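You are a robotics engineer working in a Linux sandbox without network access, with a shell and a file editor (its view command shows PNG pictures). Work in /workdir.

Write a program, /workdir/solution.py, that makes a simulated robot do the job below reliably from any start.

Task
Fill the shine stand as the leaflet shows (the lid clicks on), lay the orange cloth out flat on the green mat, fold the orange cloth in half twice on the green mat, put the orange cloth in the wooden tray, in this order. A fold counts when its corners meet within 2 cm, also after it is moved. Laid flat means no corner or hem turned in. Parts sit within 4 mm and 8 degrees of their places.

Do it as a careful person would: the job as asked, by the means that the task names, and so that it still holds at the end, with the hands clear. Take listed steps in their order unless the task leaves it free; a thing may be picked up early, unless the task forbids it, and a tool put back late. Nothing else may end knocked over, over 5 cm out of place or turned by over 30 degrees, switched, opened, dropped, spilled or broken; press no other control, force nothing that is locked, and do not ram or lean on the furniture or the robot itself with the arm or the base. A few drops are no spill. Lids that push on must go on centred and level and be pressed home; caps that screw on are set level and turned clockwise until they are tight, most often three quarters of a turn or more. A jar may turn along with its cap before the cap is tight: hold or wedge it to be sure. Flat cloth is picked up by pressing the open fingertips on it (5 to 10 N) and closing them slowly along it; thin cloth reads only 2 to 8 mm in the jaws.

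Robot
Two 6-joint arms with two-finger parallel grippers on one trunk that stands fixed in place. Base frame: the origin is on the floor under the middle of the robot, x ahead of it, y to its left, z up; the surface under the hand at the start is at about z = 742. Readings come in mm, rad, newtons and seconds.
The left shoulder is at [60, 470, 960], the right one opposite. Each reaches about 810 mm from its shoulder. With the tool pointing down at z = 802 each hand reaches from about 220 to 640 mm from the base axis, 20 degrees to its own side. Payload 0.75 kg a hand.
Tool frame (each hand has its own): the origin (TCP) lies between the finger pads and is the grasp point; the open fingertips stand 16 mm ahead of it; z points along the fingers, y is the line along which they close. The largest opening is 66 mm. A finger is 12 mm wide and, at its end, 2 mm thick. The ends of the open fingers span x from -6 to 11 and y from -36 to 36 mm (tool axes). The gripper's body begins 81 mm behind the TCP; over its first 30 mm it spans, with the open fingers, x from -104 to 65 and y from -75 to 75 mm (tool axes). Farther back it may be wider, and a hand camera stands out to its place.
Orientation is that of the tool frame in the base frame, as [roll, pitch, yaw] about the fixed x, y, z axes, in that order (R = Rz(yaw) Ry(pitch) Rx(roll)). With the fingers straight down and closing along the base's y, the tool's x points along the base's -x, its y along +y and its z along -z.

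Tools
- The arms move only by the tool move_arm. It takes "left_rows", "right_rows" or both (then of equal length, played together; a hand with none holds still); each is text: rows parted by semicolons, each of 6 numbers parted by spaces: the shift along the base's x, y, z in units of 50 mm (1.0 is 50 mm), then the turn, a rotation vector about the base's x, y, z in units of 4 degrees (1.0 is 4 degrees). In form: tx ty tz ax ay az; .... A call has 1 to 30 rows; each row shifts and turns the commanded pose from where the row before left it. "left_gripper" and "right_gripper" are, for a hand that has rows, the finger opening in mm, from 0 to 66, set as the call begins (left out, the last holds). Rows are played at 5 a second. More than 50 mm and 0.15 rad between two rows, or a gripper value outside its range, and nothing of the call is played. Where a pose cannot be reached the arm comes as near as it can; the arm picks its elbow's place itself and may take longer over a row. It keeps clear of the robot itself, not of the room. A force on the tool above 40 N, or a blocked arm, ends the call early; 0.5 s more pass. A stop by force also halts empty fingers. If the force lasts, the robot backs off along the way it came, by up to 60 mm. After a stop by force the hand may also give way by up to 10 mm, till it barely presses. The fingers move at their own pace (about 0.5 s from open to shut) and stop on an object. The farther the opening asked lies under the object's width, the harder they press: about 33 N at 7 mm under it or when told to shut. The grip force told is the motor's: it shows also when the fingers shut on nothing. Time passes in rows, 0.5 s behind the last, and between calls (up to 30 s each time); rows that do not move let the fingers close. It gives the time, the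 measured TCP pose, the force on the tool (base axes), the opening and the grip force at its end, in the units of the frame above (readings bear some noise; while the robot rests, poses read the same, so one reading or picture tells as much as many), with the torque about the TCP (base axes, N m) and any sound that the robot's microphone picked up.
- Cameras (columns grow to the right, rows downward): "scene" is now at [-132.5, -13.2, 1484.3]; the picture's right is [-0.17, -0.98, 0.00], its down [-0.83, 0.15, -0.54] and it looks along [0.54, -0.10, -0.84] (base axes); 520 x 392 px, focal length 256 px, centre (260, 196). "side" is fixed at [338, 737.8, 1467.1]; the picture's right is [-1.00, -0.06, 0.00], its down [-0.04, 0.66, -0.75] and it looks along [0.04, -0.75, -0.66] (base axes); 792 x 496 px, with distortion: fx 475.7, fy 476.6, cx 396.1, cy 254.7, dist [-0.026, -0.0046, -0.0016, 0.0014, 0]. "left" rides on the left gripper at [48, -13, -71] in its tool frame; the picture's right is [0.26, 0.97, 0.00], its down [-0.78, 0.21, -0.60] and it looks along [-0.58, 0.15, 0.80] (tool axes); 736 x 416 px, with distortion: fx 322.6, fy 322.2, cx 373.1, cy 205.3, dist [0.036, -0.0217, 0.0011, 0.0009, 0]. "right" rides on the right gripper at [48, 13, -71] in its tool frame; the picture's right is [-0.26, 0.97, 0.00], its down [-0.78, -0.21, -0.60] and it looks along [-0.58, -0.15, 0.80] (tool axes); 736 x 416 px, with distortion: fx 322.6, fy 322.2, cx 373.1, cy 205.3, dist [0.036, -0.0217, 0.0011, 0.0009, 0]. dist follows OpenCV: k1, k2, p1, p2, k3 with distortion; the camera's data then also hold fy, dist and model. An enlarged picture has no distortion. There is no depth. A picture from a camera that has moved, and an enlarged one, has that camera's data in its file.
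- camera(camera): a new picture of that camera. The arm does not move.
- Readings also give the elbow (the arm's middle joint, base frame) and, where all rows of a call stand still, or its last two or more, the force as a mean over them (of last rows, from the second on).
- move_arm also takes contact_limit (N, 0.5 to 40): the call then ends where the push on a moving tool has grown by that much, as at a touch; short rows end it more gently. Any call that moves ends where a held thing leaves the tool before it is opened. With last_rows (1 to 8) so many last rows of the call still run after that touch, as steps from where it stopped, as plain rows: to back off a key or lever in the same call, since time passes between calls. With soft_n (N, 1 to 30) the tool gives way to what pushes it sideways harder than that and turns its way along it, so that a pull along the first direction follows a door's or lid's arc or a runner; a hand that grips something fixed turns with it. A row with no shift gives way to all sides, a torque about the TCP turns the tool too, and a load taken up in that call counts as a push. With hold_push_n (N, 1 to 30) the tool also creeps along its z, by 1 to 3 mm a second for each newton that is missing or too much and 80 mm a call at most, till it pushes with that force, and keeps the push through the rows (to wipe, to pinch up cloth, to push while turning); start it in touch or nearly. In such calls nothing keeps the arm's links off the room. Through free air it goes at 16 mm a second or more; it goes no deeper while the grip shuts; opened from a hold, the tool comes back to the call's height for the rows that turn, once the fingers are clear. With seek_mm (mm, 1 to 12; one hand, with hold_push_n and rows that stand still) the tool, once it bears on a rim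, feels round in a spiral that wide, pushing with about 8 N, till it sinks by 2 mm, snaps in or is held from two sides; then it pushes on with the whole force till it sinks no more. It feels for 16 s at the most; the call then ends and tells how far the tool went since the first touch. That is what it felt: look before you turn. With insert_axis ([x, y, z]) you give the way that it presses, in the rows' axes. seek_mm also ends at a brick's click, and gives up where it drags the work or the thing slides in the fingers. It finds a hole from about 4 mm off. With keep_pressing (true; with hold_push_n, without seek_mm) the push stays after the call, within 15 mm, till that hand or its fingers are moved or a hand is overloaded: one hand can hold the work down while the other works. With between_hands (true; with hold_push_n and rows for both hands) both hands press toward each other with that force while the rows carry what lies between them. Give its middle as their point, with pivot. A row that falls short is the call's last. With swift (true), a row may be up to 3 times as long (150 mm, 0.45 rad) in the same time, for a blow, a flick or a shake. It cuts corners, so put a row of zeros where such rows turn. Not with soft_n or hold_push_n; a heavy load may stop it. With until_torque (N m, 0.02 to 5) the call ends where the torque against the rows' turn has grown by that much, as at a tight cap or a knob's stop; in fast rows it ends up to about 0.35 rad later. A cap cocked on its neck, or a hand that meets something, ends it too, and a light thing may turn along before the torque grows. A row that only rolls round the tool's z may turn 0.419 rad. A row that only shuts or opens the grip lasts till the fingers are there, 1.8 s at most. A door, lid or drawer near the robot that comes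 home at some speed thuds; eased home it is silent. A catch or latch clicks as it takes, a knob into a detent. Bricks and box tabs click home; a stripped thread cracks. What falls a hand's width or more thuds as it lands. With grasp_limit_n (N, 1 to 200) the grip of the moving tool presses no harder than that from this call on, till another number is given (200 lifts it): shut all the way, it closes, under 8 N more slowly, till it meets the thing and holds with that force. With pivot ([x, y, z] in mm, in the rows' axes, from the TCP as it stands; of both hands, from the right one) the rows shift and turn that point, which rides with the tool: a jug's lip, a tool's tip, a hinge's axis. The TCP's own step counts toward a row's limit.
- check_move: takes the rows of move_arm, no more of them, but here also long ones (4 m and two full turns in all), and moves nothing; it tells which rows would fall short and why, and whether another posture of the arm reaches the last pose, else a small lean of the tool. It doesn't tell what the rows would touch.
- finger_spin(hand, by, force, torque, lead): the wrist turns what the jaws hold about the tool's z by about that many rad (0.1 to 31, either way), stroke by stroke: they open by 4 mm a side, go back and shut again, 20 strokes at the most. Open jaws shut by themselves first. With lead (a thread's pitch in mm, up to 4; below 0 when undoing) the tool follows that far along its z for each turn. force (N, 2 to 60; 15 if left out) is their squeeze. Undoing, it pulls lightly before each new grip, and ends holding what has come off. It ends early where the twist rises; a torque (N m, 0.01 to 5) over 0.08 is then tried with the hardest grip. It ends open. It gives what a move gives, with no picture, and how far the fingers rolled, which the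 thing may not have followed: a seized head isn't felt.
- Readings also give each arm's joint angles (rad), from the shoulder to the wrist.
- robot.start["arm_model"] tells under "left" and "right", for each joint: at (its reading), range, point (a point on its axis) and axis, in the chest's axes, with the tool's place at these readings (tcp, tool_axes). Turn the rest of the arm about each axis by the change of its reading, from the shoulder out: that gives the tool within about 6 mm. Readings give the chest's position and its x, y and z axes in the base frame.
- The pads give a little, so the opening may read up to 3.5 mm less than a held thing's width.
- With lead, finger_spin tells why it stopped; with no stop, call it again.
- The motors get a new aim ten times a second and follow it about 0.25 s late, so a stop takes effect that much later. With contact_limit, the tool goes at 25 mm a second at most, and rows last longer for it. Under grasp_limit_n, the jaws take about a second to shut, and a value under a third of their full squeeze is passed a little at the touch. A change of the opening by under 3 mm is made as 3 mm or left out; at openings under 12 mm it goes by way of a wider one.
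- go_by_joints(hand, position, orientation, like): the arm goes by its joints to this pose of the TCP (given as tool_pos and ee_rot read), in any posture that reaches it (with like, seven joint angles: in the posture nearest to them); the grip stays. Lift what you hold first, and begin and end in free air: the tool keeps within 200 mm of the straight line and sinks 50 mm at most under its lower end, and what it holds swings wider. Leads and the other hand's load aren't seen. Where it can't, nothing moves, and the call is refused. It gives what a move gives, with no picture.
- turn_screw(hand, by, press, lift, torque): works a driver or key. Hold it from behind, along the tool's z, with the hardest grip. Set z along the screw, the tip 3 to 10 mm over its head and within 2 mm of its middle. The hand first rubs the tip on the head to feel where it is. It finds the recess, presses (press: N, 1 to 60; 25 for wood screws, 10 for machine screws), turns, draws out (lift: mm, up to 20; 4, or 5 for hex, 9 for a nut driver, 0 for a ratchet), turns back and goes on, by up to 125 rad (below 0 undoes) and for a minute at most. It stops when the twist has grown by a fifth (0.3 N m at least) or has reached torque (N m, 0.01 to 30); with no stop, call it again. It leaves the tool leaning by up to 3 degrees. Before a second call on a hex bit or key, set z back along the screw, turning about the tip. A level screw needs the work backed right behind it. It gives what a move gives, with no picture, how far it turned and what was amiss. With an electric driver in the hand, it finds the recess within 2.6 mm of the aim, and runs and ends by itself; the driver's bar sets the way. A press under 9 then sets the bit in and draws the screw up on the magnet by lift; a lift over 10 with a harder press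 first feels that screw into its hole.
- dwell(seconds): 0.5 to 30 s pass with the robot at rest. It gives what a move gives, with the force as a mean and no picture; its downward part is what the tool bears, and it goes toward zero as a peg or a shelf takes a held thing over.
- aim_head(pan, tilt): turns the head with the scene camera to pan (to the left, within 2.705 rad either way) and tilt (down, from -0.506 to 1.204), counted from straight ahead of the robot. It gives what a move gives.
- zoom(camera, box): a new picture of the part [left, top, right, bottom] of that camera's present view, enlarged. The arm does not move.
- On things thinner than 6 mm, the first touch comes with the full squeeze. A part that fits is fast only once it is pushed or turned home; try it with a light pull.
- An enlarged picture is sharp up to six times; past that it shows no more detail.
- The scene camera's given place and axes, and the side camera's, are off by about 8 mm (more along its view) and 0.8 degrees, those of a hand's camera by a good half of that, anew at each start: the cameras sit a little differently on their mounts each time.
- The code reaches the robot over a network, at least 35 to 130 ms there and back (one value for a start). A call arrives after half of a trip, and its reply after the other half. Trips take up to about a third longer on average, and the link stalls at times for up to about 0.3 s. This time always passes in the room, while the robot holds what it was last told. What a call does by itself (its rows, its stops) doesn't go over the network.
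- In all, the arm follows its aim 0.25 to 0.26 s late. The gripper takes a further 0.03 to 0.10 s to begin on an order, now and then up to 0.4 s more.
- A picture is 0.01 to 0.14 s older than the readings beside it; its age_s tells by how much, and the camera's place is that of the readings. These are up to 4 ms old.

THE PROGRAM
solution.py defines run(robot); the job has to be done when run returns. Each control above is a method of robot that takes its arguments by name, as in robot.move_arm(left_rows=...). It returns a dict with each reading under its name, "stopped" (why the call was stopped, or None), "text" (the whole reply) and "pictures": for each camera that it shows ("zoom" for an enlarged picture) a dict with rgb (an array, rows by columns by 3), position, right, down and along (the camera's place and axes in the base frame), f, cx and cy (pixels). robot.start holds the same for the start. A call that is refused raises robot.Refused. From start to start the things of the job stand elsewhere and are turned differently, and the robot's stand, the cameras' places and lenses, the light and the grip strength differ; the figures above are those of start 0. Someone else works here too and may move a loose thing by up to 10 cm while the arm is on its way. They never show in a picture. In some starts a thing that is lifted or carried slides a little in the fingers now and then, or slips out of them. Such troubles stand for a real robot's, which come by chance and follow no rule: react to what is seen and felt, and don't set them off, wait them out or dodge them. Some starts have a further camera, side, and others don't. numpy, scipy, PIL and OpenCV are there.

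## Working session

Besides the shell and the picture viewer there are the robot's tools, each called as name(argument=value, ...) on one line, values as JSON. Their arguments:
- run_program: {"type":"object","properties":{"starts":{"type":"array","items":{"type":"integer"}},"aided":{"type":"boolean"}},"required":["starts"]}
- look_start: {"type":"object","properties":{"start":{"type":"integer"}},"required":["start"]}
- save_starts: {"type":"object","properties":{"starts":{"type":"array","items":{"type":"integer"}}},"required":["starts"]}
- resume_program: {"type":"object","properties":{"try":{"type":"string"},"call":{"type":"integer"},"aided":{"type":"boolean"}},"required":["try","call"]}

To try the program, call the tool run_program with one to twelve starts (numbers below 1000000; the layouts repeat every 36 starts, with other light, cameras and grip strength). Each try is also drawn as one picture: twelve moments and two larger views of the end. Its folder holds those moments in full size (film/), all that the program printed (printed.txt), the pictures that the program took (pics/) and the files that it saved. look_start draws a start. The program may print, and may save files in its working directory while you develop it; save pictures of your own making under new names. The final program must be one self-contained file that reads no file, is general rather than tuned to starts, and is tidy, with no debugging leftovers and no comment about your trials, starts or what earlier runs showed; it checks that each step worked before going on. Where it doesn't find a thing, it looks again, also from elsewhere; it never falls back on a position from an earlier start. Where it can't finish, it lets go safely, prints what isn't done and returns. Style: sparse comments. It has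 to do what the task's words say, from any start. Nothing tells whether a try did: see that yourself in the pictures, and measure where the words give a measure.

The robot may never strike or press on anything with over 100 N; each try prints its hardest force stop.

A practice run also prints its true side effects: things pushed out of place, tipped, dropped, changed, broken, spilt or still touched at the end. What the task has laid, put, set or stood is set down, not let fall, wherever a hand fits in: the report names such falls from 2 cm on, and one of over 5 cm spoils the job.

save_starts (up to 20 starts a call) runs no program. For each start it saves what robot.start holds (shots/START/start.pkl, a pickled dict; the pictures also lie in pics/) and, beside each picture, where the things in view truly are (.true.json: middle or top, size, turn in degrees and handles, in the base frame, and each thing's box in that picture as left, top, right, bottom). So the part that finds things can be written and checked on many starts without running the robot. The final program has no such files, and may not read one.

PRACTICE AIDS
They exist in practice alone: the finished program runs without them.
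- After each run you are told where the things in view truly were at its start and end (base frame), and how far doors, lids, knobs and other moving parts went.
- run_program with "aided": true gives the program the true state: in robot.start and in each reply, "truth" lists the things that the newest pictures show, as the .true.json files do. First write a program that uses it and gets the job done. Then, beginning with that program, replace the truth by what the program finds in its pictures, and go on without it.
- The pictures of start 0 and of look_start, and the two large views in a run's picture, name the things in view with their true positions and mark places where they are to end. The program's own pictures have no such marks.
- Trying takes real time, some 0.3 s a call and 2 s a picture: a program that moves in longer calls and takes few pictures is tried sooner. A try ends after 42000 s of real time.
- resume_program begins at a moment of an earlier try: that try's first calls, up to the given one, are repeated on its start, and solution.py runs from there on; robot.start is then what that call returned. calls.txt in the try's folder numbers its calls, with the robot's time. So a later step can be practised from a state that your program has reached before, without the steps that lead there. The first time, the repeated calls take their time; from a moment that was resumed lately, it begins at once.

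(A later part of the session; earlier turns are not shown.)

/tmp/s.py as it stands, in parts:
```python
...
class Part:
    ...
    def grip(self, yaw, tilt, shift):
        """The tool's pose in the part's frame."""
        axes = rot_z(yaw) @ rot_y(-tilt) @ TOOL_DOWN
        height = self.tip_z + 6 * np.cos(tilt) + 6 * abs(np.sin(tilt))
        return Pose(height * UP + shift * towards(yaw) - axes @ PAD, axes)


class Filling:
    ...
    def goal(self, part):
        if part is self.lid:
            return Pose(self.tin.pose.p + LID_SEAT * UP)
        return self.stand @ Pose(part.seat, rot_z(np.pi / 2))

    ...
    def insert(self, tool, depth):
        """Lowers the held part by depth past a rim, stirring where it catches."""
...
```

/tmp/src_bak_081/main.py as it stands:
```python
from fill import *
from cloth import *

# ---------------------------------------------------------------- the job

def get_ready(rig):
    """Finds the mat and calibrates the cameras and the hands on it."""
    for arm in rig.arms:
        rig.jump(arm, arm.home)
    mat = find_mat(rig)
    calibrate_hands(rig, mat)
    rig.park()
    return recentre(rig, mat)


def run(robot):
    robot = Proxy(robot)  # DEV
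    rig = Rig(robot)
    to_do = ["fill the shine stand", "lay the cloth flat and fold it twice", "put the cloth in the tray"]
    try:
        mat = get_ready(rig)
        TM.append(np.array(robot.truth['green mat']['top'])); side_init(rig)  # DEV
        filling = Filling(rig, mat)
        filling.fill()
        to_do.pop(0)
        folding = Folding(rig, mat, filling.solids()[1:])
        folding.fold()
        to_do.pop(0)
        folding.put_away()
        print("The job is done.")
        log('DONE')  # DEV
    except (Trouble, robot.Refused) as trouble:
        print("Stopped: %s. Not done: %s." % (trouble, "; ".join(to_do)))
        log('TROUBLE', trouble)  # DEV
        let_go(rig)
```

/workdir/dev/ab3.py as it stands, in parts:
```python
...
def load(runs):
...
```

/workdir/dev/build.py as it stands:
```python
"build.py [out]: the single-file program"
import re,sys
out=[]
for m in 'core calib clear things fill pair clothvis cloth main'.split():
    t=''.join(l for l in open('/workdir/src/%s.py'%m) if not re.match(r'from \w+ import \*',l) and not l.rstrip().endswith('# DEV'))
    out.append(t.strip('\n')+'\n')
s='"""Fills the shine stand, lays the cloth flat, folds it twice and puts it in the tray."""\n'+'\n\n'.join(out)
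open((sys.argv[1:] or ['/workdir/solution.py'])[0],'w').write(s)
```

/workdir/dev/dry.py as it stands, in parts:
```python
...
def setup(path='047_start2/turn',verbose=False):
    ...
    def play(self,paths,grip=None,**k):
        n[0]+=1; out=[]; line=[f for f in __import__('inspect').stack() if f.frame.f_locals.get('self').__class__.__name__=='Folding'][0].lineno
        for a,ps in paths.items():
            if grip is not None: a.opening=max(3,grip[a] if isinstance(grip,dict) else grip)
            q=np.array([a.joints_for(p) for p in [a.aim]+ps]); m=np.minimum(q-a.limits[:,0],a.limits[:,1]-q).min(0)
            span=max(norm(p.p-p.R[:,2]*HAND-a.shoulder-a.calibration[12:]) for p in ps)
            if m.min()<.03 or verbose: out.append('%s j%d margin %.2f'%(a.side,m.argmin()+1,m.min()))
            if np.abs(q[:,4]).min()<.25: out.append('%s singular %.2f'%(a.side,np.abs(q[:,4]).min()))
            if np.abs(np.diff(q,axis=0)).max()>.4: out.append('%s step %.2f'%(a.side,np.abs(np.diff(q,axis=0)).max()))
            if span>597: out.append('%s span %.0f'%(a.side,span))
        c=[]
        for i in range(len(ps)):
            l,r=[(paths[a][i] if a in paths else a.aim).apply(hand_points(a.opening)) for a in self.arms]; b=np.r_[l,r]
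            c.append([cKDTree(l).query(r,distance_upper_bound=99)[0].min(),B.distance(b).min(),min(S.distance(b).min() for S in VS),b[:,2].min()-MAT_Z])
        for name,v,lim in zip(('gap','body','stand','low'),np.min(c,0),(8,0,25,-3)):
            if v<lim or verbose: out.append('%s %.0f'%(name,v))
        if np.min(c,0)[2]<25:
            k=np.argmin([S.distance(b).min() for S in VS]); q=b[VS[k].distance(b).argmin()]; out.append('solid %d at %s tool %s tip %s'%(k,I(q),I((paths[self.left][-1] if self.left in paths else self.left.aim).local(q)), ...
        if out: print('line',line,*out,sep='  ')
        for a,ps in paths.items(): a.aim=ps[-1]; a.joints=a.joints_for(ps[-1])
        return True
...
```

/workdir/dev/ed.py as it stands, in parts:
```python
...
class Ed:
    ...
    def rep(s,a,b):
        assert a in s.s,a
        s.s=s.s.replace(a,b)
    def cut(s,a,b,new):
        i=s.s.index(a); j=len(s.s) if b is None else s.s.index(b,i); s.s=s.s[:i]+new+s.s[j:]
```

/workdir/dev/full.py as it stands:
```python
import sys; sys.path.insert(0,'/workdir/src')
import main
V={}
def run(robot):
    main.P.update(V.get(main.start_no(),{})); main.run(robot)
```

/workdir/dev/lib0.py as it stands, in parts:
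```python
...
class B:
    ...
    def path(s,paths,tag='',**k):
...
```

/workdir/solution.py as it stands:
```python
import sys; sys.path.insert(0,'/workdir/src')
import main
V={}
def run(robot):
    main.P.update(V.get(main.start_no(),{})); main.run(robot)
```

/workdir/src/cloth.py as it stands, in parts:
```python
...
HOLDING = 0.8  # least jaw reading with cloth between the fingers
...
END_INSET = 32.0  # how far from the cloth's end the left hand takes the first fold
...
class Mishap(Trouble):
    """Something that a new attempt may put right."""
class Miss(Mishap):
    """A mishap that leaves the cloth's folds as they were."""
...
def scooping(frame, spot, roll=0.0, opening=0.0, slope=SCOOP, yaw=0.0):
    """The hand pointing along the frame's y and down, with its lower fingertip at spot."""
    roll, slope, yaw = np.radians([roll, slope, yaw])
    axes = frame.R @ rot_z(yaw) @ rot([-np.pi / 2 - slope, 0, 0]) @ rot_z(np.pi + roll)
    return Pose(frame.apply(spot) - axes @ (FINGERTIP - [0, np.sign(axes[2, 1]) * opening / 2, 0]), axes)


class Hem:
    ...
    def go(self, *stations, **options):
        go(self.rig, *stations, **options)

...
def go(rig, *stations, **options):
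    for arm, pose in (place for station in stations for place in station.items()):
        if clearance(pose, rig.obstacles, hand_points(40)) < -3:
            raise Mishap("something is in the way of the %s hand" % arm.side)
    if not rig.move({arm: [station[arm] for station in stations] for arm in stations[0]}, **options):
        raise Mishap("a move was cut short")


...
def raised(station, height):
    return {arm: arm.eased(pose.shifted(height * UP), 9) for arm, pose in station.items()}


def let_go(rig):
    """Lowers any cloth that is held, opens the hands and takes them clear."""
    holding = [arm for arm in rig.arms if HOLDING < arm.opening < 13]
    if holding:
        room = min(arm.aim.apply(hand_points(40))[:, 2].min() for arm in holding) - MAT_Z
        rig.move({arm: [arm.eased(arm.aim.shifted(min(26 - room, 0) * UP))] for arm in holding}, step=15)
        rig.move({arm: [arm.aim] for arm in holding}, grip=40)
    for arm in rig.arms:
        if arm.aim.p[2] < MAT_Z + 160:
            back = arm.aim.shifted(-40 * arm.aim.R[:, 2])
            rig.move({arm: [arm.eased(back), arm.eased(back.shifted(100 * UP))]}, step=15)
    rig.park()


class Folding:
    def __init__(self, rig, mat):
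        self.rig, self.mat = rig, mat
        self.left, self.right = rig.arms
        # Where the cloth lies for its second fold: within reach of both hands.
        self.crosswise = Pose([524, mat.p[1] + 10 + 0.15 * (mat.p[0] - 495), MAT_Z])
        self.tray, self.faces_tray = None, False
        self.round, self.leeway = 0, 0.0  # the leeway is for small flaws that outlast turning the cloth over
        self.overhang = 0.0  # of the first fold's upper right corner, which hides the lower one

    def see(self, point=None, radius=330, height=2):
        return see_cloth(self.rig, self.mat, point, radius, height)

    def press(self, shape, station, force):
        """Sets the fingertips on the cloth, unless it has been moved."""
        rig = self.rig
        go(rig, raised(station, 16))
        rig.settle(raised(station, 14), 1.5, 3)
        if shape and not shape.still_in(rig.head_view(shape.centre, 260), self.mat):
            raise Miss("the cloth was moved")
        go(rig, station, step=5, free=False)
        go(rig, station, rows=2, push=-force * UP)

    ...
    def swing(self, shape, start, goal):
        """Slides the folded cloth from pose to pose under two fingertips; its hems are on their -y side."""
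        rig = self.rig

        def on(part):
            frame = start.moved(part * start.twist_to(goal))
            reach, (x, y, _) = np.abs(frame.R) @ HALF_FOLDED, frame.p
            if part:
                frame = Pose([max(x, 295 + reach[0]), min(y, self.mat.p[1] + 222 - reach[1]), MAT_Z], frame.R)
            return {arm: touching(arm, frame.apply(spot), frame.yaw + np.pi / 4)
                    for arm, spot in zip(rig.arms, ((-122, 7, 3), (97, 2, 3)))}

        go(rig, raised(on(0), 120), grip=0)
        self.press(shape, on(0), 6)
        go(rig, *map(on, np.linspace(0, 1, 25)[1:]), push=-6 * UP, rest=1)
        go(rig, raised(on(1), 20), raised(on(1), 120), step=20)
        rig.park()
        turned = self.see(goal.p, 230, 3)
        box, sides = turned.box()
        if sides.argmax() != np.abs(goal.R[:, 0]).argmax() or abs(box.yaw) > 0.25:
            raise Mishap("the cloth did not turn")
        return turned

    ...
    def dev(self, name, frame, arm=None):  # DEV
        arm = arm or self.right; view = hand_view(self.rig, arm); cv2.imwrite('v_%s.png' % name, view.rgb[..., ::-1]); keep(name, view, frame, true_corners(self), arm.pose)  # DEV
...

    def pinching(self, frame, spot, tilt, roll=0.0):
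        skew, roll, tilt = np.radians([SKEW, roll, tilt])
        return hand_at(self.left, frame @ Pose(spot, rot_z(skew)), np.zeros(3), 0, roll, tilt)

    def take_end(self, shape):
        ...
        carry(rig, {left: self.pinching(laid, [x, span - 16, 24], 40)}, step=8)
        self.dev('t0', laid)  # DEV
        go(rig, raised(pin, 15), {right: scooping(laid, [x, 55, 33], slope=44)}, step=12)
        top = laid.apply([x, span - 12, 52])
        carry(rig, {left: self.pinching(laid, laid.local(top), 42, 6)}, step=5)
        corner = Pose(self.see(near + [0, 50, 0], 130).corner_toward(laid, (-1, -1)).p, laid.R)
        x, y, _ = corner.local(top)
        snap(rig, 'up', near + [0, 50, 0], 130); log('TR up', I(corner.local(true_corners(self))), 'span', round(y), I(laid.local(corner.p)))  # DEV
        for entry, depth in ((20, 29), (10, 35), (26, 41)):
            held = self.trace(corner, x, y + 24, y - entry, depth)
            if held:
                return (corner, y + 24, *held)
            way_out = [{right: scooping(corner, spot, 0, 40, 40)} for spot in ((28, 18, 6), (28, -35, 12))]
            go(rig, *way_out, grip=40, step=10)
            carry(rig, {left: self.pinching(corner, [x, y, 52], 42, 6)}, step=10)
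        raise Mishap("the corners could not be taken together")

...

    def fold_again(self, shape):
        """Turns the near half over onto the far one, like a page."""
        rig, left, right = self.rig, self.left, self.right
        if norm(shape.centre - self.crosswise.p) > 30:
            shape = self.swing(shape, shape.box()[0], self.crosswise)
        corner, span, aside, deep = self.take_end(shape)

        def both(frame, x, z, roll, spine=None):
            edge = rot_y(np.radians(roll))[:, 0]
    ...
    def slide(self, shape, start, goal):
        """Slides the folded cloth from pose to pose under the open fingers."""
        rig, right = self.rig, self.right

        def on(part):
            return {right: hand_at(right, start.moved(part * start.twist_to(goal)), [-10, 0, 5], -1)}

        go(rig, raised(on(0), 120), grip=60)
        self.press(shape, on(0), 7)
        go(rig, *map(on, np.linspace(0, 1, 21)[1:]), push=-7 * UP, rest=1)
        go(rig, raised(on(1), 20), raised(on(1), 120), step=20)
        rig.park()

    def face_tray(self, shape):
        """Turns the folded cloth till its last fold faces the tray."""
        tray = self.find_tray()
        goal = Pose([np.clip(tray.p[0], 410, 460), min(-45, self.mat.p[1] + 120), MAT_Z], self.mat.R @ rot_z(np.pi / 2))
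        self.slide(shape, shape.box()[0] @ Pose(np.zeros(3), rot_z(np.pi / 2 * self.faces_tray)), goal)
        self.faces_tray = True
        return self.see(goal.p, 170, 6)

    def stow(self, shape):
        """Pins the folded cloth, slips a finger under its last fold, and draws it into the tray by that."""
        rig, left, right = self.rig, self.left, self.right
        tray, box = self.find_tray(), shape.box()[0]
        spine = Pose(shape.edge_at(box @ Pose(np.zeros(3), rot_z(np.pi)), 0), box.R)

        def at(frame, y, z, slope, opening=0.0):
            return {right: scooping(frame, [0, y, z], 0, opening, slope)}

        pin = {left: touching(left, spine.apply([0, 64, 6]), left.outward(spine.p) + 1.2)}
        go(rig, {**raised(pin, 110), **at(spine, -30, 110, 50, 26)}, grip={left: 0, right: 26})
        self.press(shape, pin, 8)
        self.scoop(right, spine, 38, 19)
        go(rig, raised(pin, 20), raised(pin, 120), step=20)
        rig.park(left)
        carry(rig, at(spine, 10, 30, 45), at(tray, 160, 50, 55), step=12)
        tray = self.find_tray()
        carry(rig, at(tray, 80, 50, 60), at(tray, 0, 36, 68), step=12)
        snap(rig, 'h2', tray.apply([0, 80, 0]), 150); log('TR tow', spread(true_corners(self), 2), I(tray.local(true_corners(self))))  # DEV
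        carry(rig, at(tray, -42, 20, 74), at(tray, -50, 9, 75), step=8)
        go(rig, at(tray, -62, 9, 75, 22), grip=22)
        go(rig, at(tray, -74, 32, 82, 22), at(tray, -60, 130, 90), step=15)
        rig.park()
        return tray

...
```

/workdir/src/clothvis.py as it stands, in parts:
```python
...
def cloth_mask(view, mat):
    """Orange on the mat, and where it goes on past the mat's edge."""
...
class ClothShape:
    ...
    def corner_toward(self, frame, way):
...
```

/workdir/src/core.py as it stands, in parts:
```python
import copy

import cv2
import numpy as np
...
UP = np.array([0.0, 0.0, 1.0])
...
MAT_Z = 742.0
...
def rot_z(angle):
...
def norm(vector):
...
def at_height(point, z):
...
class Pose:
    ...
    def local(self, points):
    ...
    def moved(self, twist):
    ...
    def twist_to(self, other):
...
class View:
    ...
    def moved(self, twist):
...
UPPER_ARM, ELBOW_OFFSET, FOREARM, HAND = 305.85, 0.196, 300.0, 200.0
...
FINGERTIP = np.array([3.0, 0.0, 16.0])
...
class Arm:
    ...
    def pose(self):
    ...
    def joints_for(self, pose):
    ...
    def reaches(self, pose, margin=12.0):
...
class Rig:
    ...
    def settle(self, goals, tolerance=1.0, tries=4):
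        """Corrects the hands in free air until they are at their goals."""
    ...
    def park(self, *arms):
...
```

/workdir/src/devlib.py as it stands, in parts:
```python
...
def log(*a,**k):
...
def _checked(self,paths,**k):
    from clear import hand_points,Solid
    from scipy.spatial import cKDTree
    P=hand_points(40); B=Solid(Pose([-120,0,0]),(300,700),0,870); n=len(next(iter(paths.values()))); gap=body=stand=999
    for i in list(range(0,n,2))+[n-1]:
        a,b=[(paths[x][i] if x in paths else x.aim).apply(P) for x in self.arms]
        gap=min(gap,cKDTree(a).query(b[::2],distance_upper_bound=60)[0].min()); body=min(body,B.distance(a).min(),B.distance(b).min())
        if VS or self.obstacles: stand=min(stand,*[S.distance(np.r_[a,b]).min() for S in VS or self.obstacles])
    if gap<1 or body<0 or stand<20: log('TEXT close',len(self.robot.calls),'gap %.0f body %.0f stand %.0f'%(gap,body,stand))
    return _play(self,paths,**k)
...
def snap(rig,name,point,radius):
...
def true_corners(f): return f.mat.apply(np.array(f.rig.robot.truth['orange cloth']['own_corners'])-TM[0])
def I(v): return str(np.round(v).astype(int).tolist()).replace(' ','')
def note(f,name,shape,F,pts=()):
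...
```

```bash
cd /workdir; PYTHONPATH=dev python3 - <<'E'
from ed import Ed
with Ed('src/cloth.py') as e:
    e.rep('''            raise Mishap("something is in the way of the %s hand" % arm.side)
''','''            raise Mishap("something is in the way of the %s hand" % arm.side)
        if not arm.reaches(pose, 1):
            raise Mishap("the %s hand does not reach that far" % arm.side)
''')
    e.rep('''        rig = self.rig

        def on(part):
            frame = start.moved(part * start.twist_to(goal))
''','''        rig = self.rig
        # Far from its shoulder, the left wrist would straighten out.
        nearer = np.interp(norm((self.crosswise.p - self.left.shoulder)[:2]), [775, 805], [7, 29])

        def on(part):
            frame = start.moved(part * start.twist_to(goal))
''')
    e.rep('((-122, 7, 3), (97, 2, 3))','((-122, nearer, 3), (97, 2, 3))')
    e.rep('''        go(rig, *map(on, np.linspace(0, 1, 25)[1:]), push=-6 * UP, rest=1)
        go(rig, raised(on(1), 20), raised(on(1), 120), step=20)
        rig.park()
        turned =''','''        drag(rig, map(on, np.linspace(0, 1, 25)[1:]), 6)
        turned =''')
    e.rep('''        go(rig, *map(on, np.linspace(0, 1, 21)[1:]), push=-7 * UP, rest=1)
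        go(rig, raised(on(1), 20), raised(on(1), 120), step=20)
        rig.park()
''','''        drag(rig, map(on, np.linspace(0, 1, 21)[1:]), 7)
''')
    e.rep('''def let_go(rig):''','''def drag(rig, stations, force):
    """Draws the pressing fingertips along and takes them clear; how far the cloth got is for the eyes to tell."""
    with suppress(Mishap):
        go(rig, *stations, push=-force * UP, rest=1)
    end = {arm: arm.aim for arm in rig.arms if arm.aim.p[2] < MAT_Z + 60}
    go(rig, raised(end, 20), raised(end, 120), step=20)
    rig.park()


def let_go(rig):''')
    e.cut('''        for entry, depth in ((20, 29)''','''    def fold_again(self, shape):''','''        return (corner, y + 24, *self.trace(corner, x, y + 24))

    def trace(self, corner, held_x, span):
        """Follows the lifted edge to its corners and grips them; returns how far they stand out of the grip."""
        rig, left, right = self.rig, self.left, self.right
        x, y = 0.7 * (held_x - END_INSET), span - 44

        def tracing(x, y, z, yaw=-66, slope=38, roll=50):
            return scooping(corner, [x, y, z], roll, 66, slope, yaw)

        go(rig, {right: tracing(-14, 10, 40, -45, 34, 5)}, {right: tracing(x - 20, y - 16, 22)}, grip=66, step=15)
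        rig.settle({right: tracing(x - 16, y, 8)}, 2, 2)
        go(rig, {right: tracing(x + 32, y - 6, 8)}, step=8)
        self.dev('t1', corner); snap(rig, 'in', corner.p + [0, 70, 0], 130)  # DEV
        last = (28, 29, 6)
        go(rig, {left: self.pinching(corner, [held_x, span - 14, 44], 30, -5),
                 right: tracing(38, 34, 7, -55, 36, 0)}, step=5)
        self.dev('t2', corner)  # DEV
        go(rig, {left: self.pinching(corner, [held_x, span - 10, 34], 24, -12),
                 right: tracing(*last, 0, 40, 0)}, rows=12)
        self.dev('t3', corner)  # DEV
        go(rig, {right: scooping(corner, last, 0, 34, 40)}, rows=2, grip=0, grasp_limit_n=200)
        if right.opening < HOLDING:
            raise Miss("the corners were not caught")
        held = self.see(corner.p, 110, 21)
        ray = held.view.pose.p - at_height(held.corner_toward(corner, (-1, -1)).p, MAT_Z + 21)
        eye, ray = right.pose.local(held.view.pose.p), ray @ right.pose.R
        aside, _, deep = (eye - ray * eye[1] / ray[1] - FINGERTIP) * [1, 1, -1]
        true = (right.pose.local(true_corners(self))[[0, 3]] - FINGERTIP) * [1, 1, -1]  # DEV
        log('TR held', I([aside, deep]), I(true), round(right.opening, 1)); note(self, 'held', held, corner)  # DEV
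        if right.opening < 2.05 or aside + deep > 75 or deep < 4:
            raise Mishap("the corners did not come up together")
        return min(aside, 5 + 0.72 * aside), min(deep, 38)

''')
with Ed('src/core.py') as e:
    e.rep('import copy\n','import copy\nfrom contextlib import suppress\n')
with Ed('src/devlib.py') as e:
    e.rep('''    if gap<1 or body<0''','''    for a,ps in paths.items():
        q4=min(abs(a.joints_for(p)[4]) for p in ps); sp=max(norm(p.p-p.R[:,2]*HAND-a.shoulder-a.calibration[12:]) for p in ps)
        if q4<.2 or sp>598: log('TEXT sing',len(self.robot.calls),a.side,'q4 %.2f span %.0f'%(q4,sp),[(f.function,f.lineno) for f in __import__('inspect').stack() if f.function not in('go','carry','move','_checked','settle')][:2])
    if gap<1 or body<0''')
E
cat dev/ed.py; grep -n "def fold_again" -B3 -A3 src/cloth.py; cd tmp; python3 ../dev/dry.py "mx=[495],my=[-200]"
```

```text
"tiny editor: with Ed(path) as e: e.rep(a,b); e.cut(a,b,new)"
class Ed:
    def __init__(s,p): s.p='/workdir/'+p; s.s=open(s.p).read()
    def __enter__(s): return s
    def __exit__(s,t,*a):
        if t is None: open(s.p,'w').write(s.s)
    def rep(s,a,b):
        assert a in s.s,a
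        s.s=s.s.replace(a,b)
    def cut(s,a,b,new):
        i=s.s.index(a); j=len(s.s) if b is None else s.s.index(b,i); s.s=s.s[:i]+new+s.s[j:]
386-            raise Mishap("the corners did not come up together")
387-        return min(aside, 5 + 0.72 * aside), min(deep, 38)
388-
389:    def fold_again(self, shape):
390-        """Turns the near half over onto the far one, like a page."""
391-        rig, left, right = self.rig, self.left, self.right
392-        if norm(shape.centre - self.crosswise.p) > 30:
MAT 495 -200
line  409  right singular 0.20  right step 0.42
line  410  right singular 0.19
line  413  right singular 0.19
line  428  left j2 margin 0.03
line  429  left j2 margin 0.03
line  431  left j2 margin 0.03
```

```bash
cd /workdir; PYTHONPATH=dev python3 - <<'E'
from ed import Ed
with Ed('src/cloth.py') as e:
    e.rep('''    end = {arm: arm.aim for arm in rig.arms if arm.aim.p[2] < MAT_Z + 60}
''','''    end = {arm: arm.aim for arm in stations[0]}
''')
    e.rep('drag(rig, map(on, np.linspace(0, 1, 25)[1:]), 6)','drag(rig, [on(part) for part in np.linspace(0, 1, 25)[1:]], 6)')
    e.rep('drag(rig, map(on, np.linspace(0, 1, 21)[1:]), 7)','drag(rig, [on(part) for part in np.linspace(0, 1, 21)[1:]], 7)')
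    e.rep("self.tray, self.faces_tray = None, False","self.tray = None")
    e.cut('''        self.slide(shape, shape.box()[0] @ Pose(np.zeros(3), rot_z(np.pi / 2 * self.faces_tray))''','''    def stow(self''','''        box, sides = shape.box()
        self.slide(shape, box @ Pose(np.zeros(3), rot_z(np.pi / 2 * (sides[0] > sides[1]))), goal)
        turned = self.see(goal.p, 170, 6)
        box, sides = turned.box()
        if sides[0] < sides[1] or abs(box.yaw) > 0.35:
            raise Miss("the cloth did not turn")
        return turned

''')
E
cat > tmp/fs.py <<'E'
import sys,pickle,glob; sys.path.insert(0,'/workdir/src')
from cloth import *
import clothvis; clothvis.log=lambda *a:None
for d in sorted(glob.glob('/workdir/runs/08[08]_*')+glob.glob('/workdir/runs/094_*')):
    o=[]
    for n in ('fold2','face'):
        g=sorted(glob.glob(d+'/k* %s.pkl'%n))
        if not g: continue
        view,mat,F,c=pickle.load(open(g[-1],'rb')); s=ClothShape(view,cloth_mask(view,mat),MAT_Z+6); b,sd=s.box(); o+=[I(sd),'%.2f'%b.yaw]
    print(d[-8:],*o,end=' | ')
E
python3 tmp/fs.py
```

```text
_start72 [150,187] -0.20 [185,153] 0.07 | _start73 | _start77 [152,185] -0.26 [188,151] 0.02 | _start78 [154,185] -0.23 [186,148] -0.00 | _start79 | _start80 [149,187] -0.36 [193,151] 0.01 | _start81 [148,187] -0.25 [187,153] 0.02 | _start84 [157,195] -0.08 [201,149] -0.06 | _start85 [155,186] -0.25 [189,146] -0.03 | _start86 [148,186] -0.24 [195,148] -0.01 | _start87 [156,185] -0.21 [186,148] 0.02 | _start88 [156,184] -0.23 [188,145] 0.00 | start216 [156,183] -0.19 [192,152] -0.04 | start217 [149,184] -0.23 [192,150] 0.00 | start218 [150,187] -0.22 [195,150] -0.01 | start219 [149,186] -0.29 [190,153] -0.06 | start220 [151,184] -0.23 [192,151] -0.06 | start221 | start222 [150,185] -0.27 [191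,151] -0.06 | start223 [153,184] -0.17 [195,151] -0.04 | start224 [150,185] -0.25 [192,152] 0.01 | start225 | start226 [149,185] -0.28 [192,151] -0.00 | start227 [148,186] -0.22 [190,151] -0.01 | start225 [150,184] -0.18 [194,152] -0.06 | start254 [150,186] -0.22 [195,150] -0.20 | start267 [154,183] -0.20 [195,148] -0.02 | start268 [148,186] -0.26 [192,149] -0.02 | start288 [150,185] -0.24 [192,150] -0.01 | start330 [148,185] -0.27 [194,151] -0.06 | start361 [147,187] -0.27 [194,150] 0.02 | start363 [151,180] -0.15 [188,151] -0.03 | start368 [157,190] -0.28 [195,150] 0.00 | start371 [149,185] -0.23 [194,152] -0.03 | start401 [152,186] -0.24 [192,148] -0.02 | start407 [149,185] -0.24 [193,151] -0.06 | 
```

```bash
cd /workdir; cp dev/full.py solution.py; python3 dev/build.py tmp/built.py && python3 dev/lint.py tmp/built.py
```

```text
undefined set() lines 2066
```

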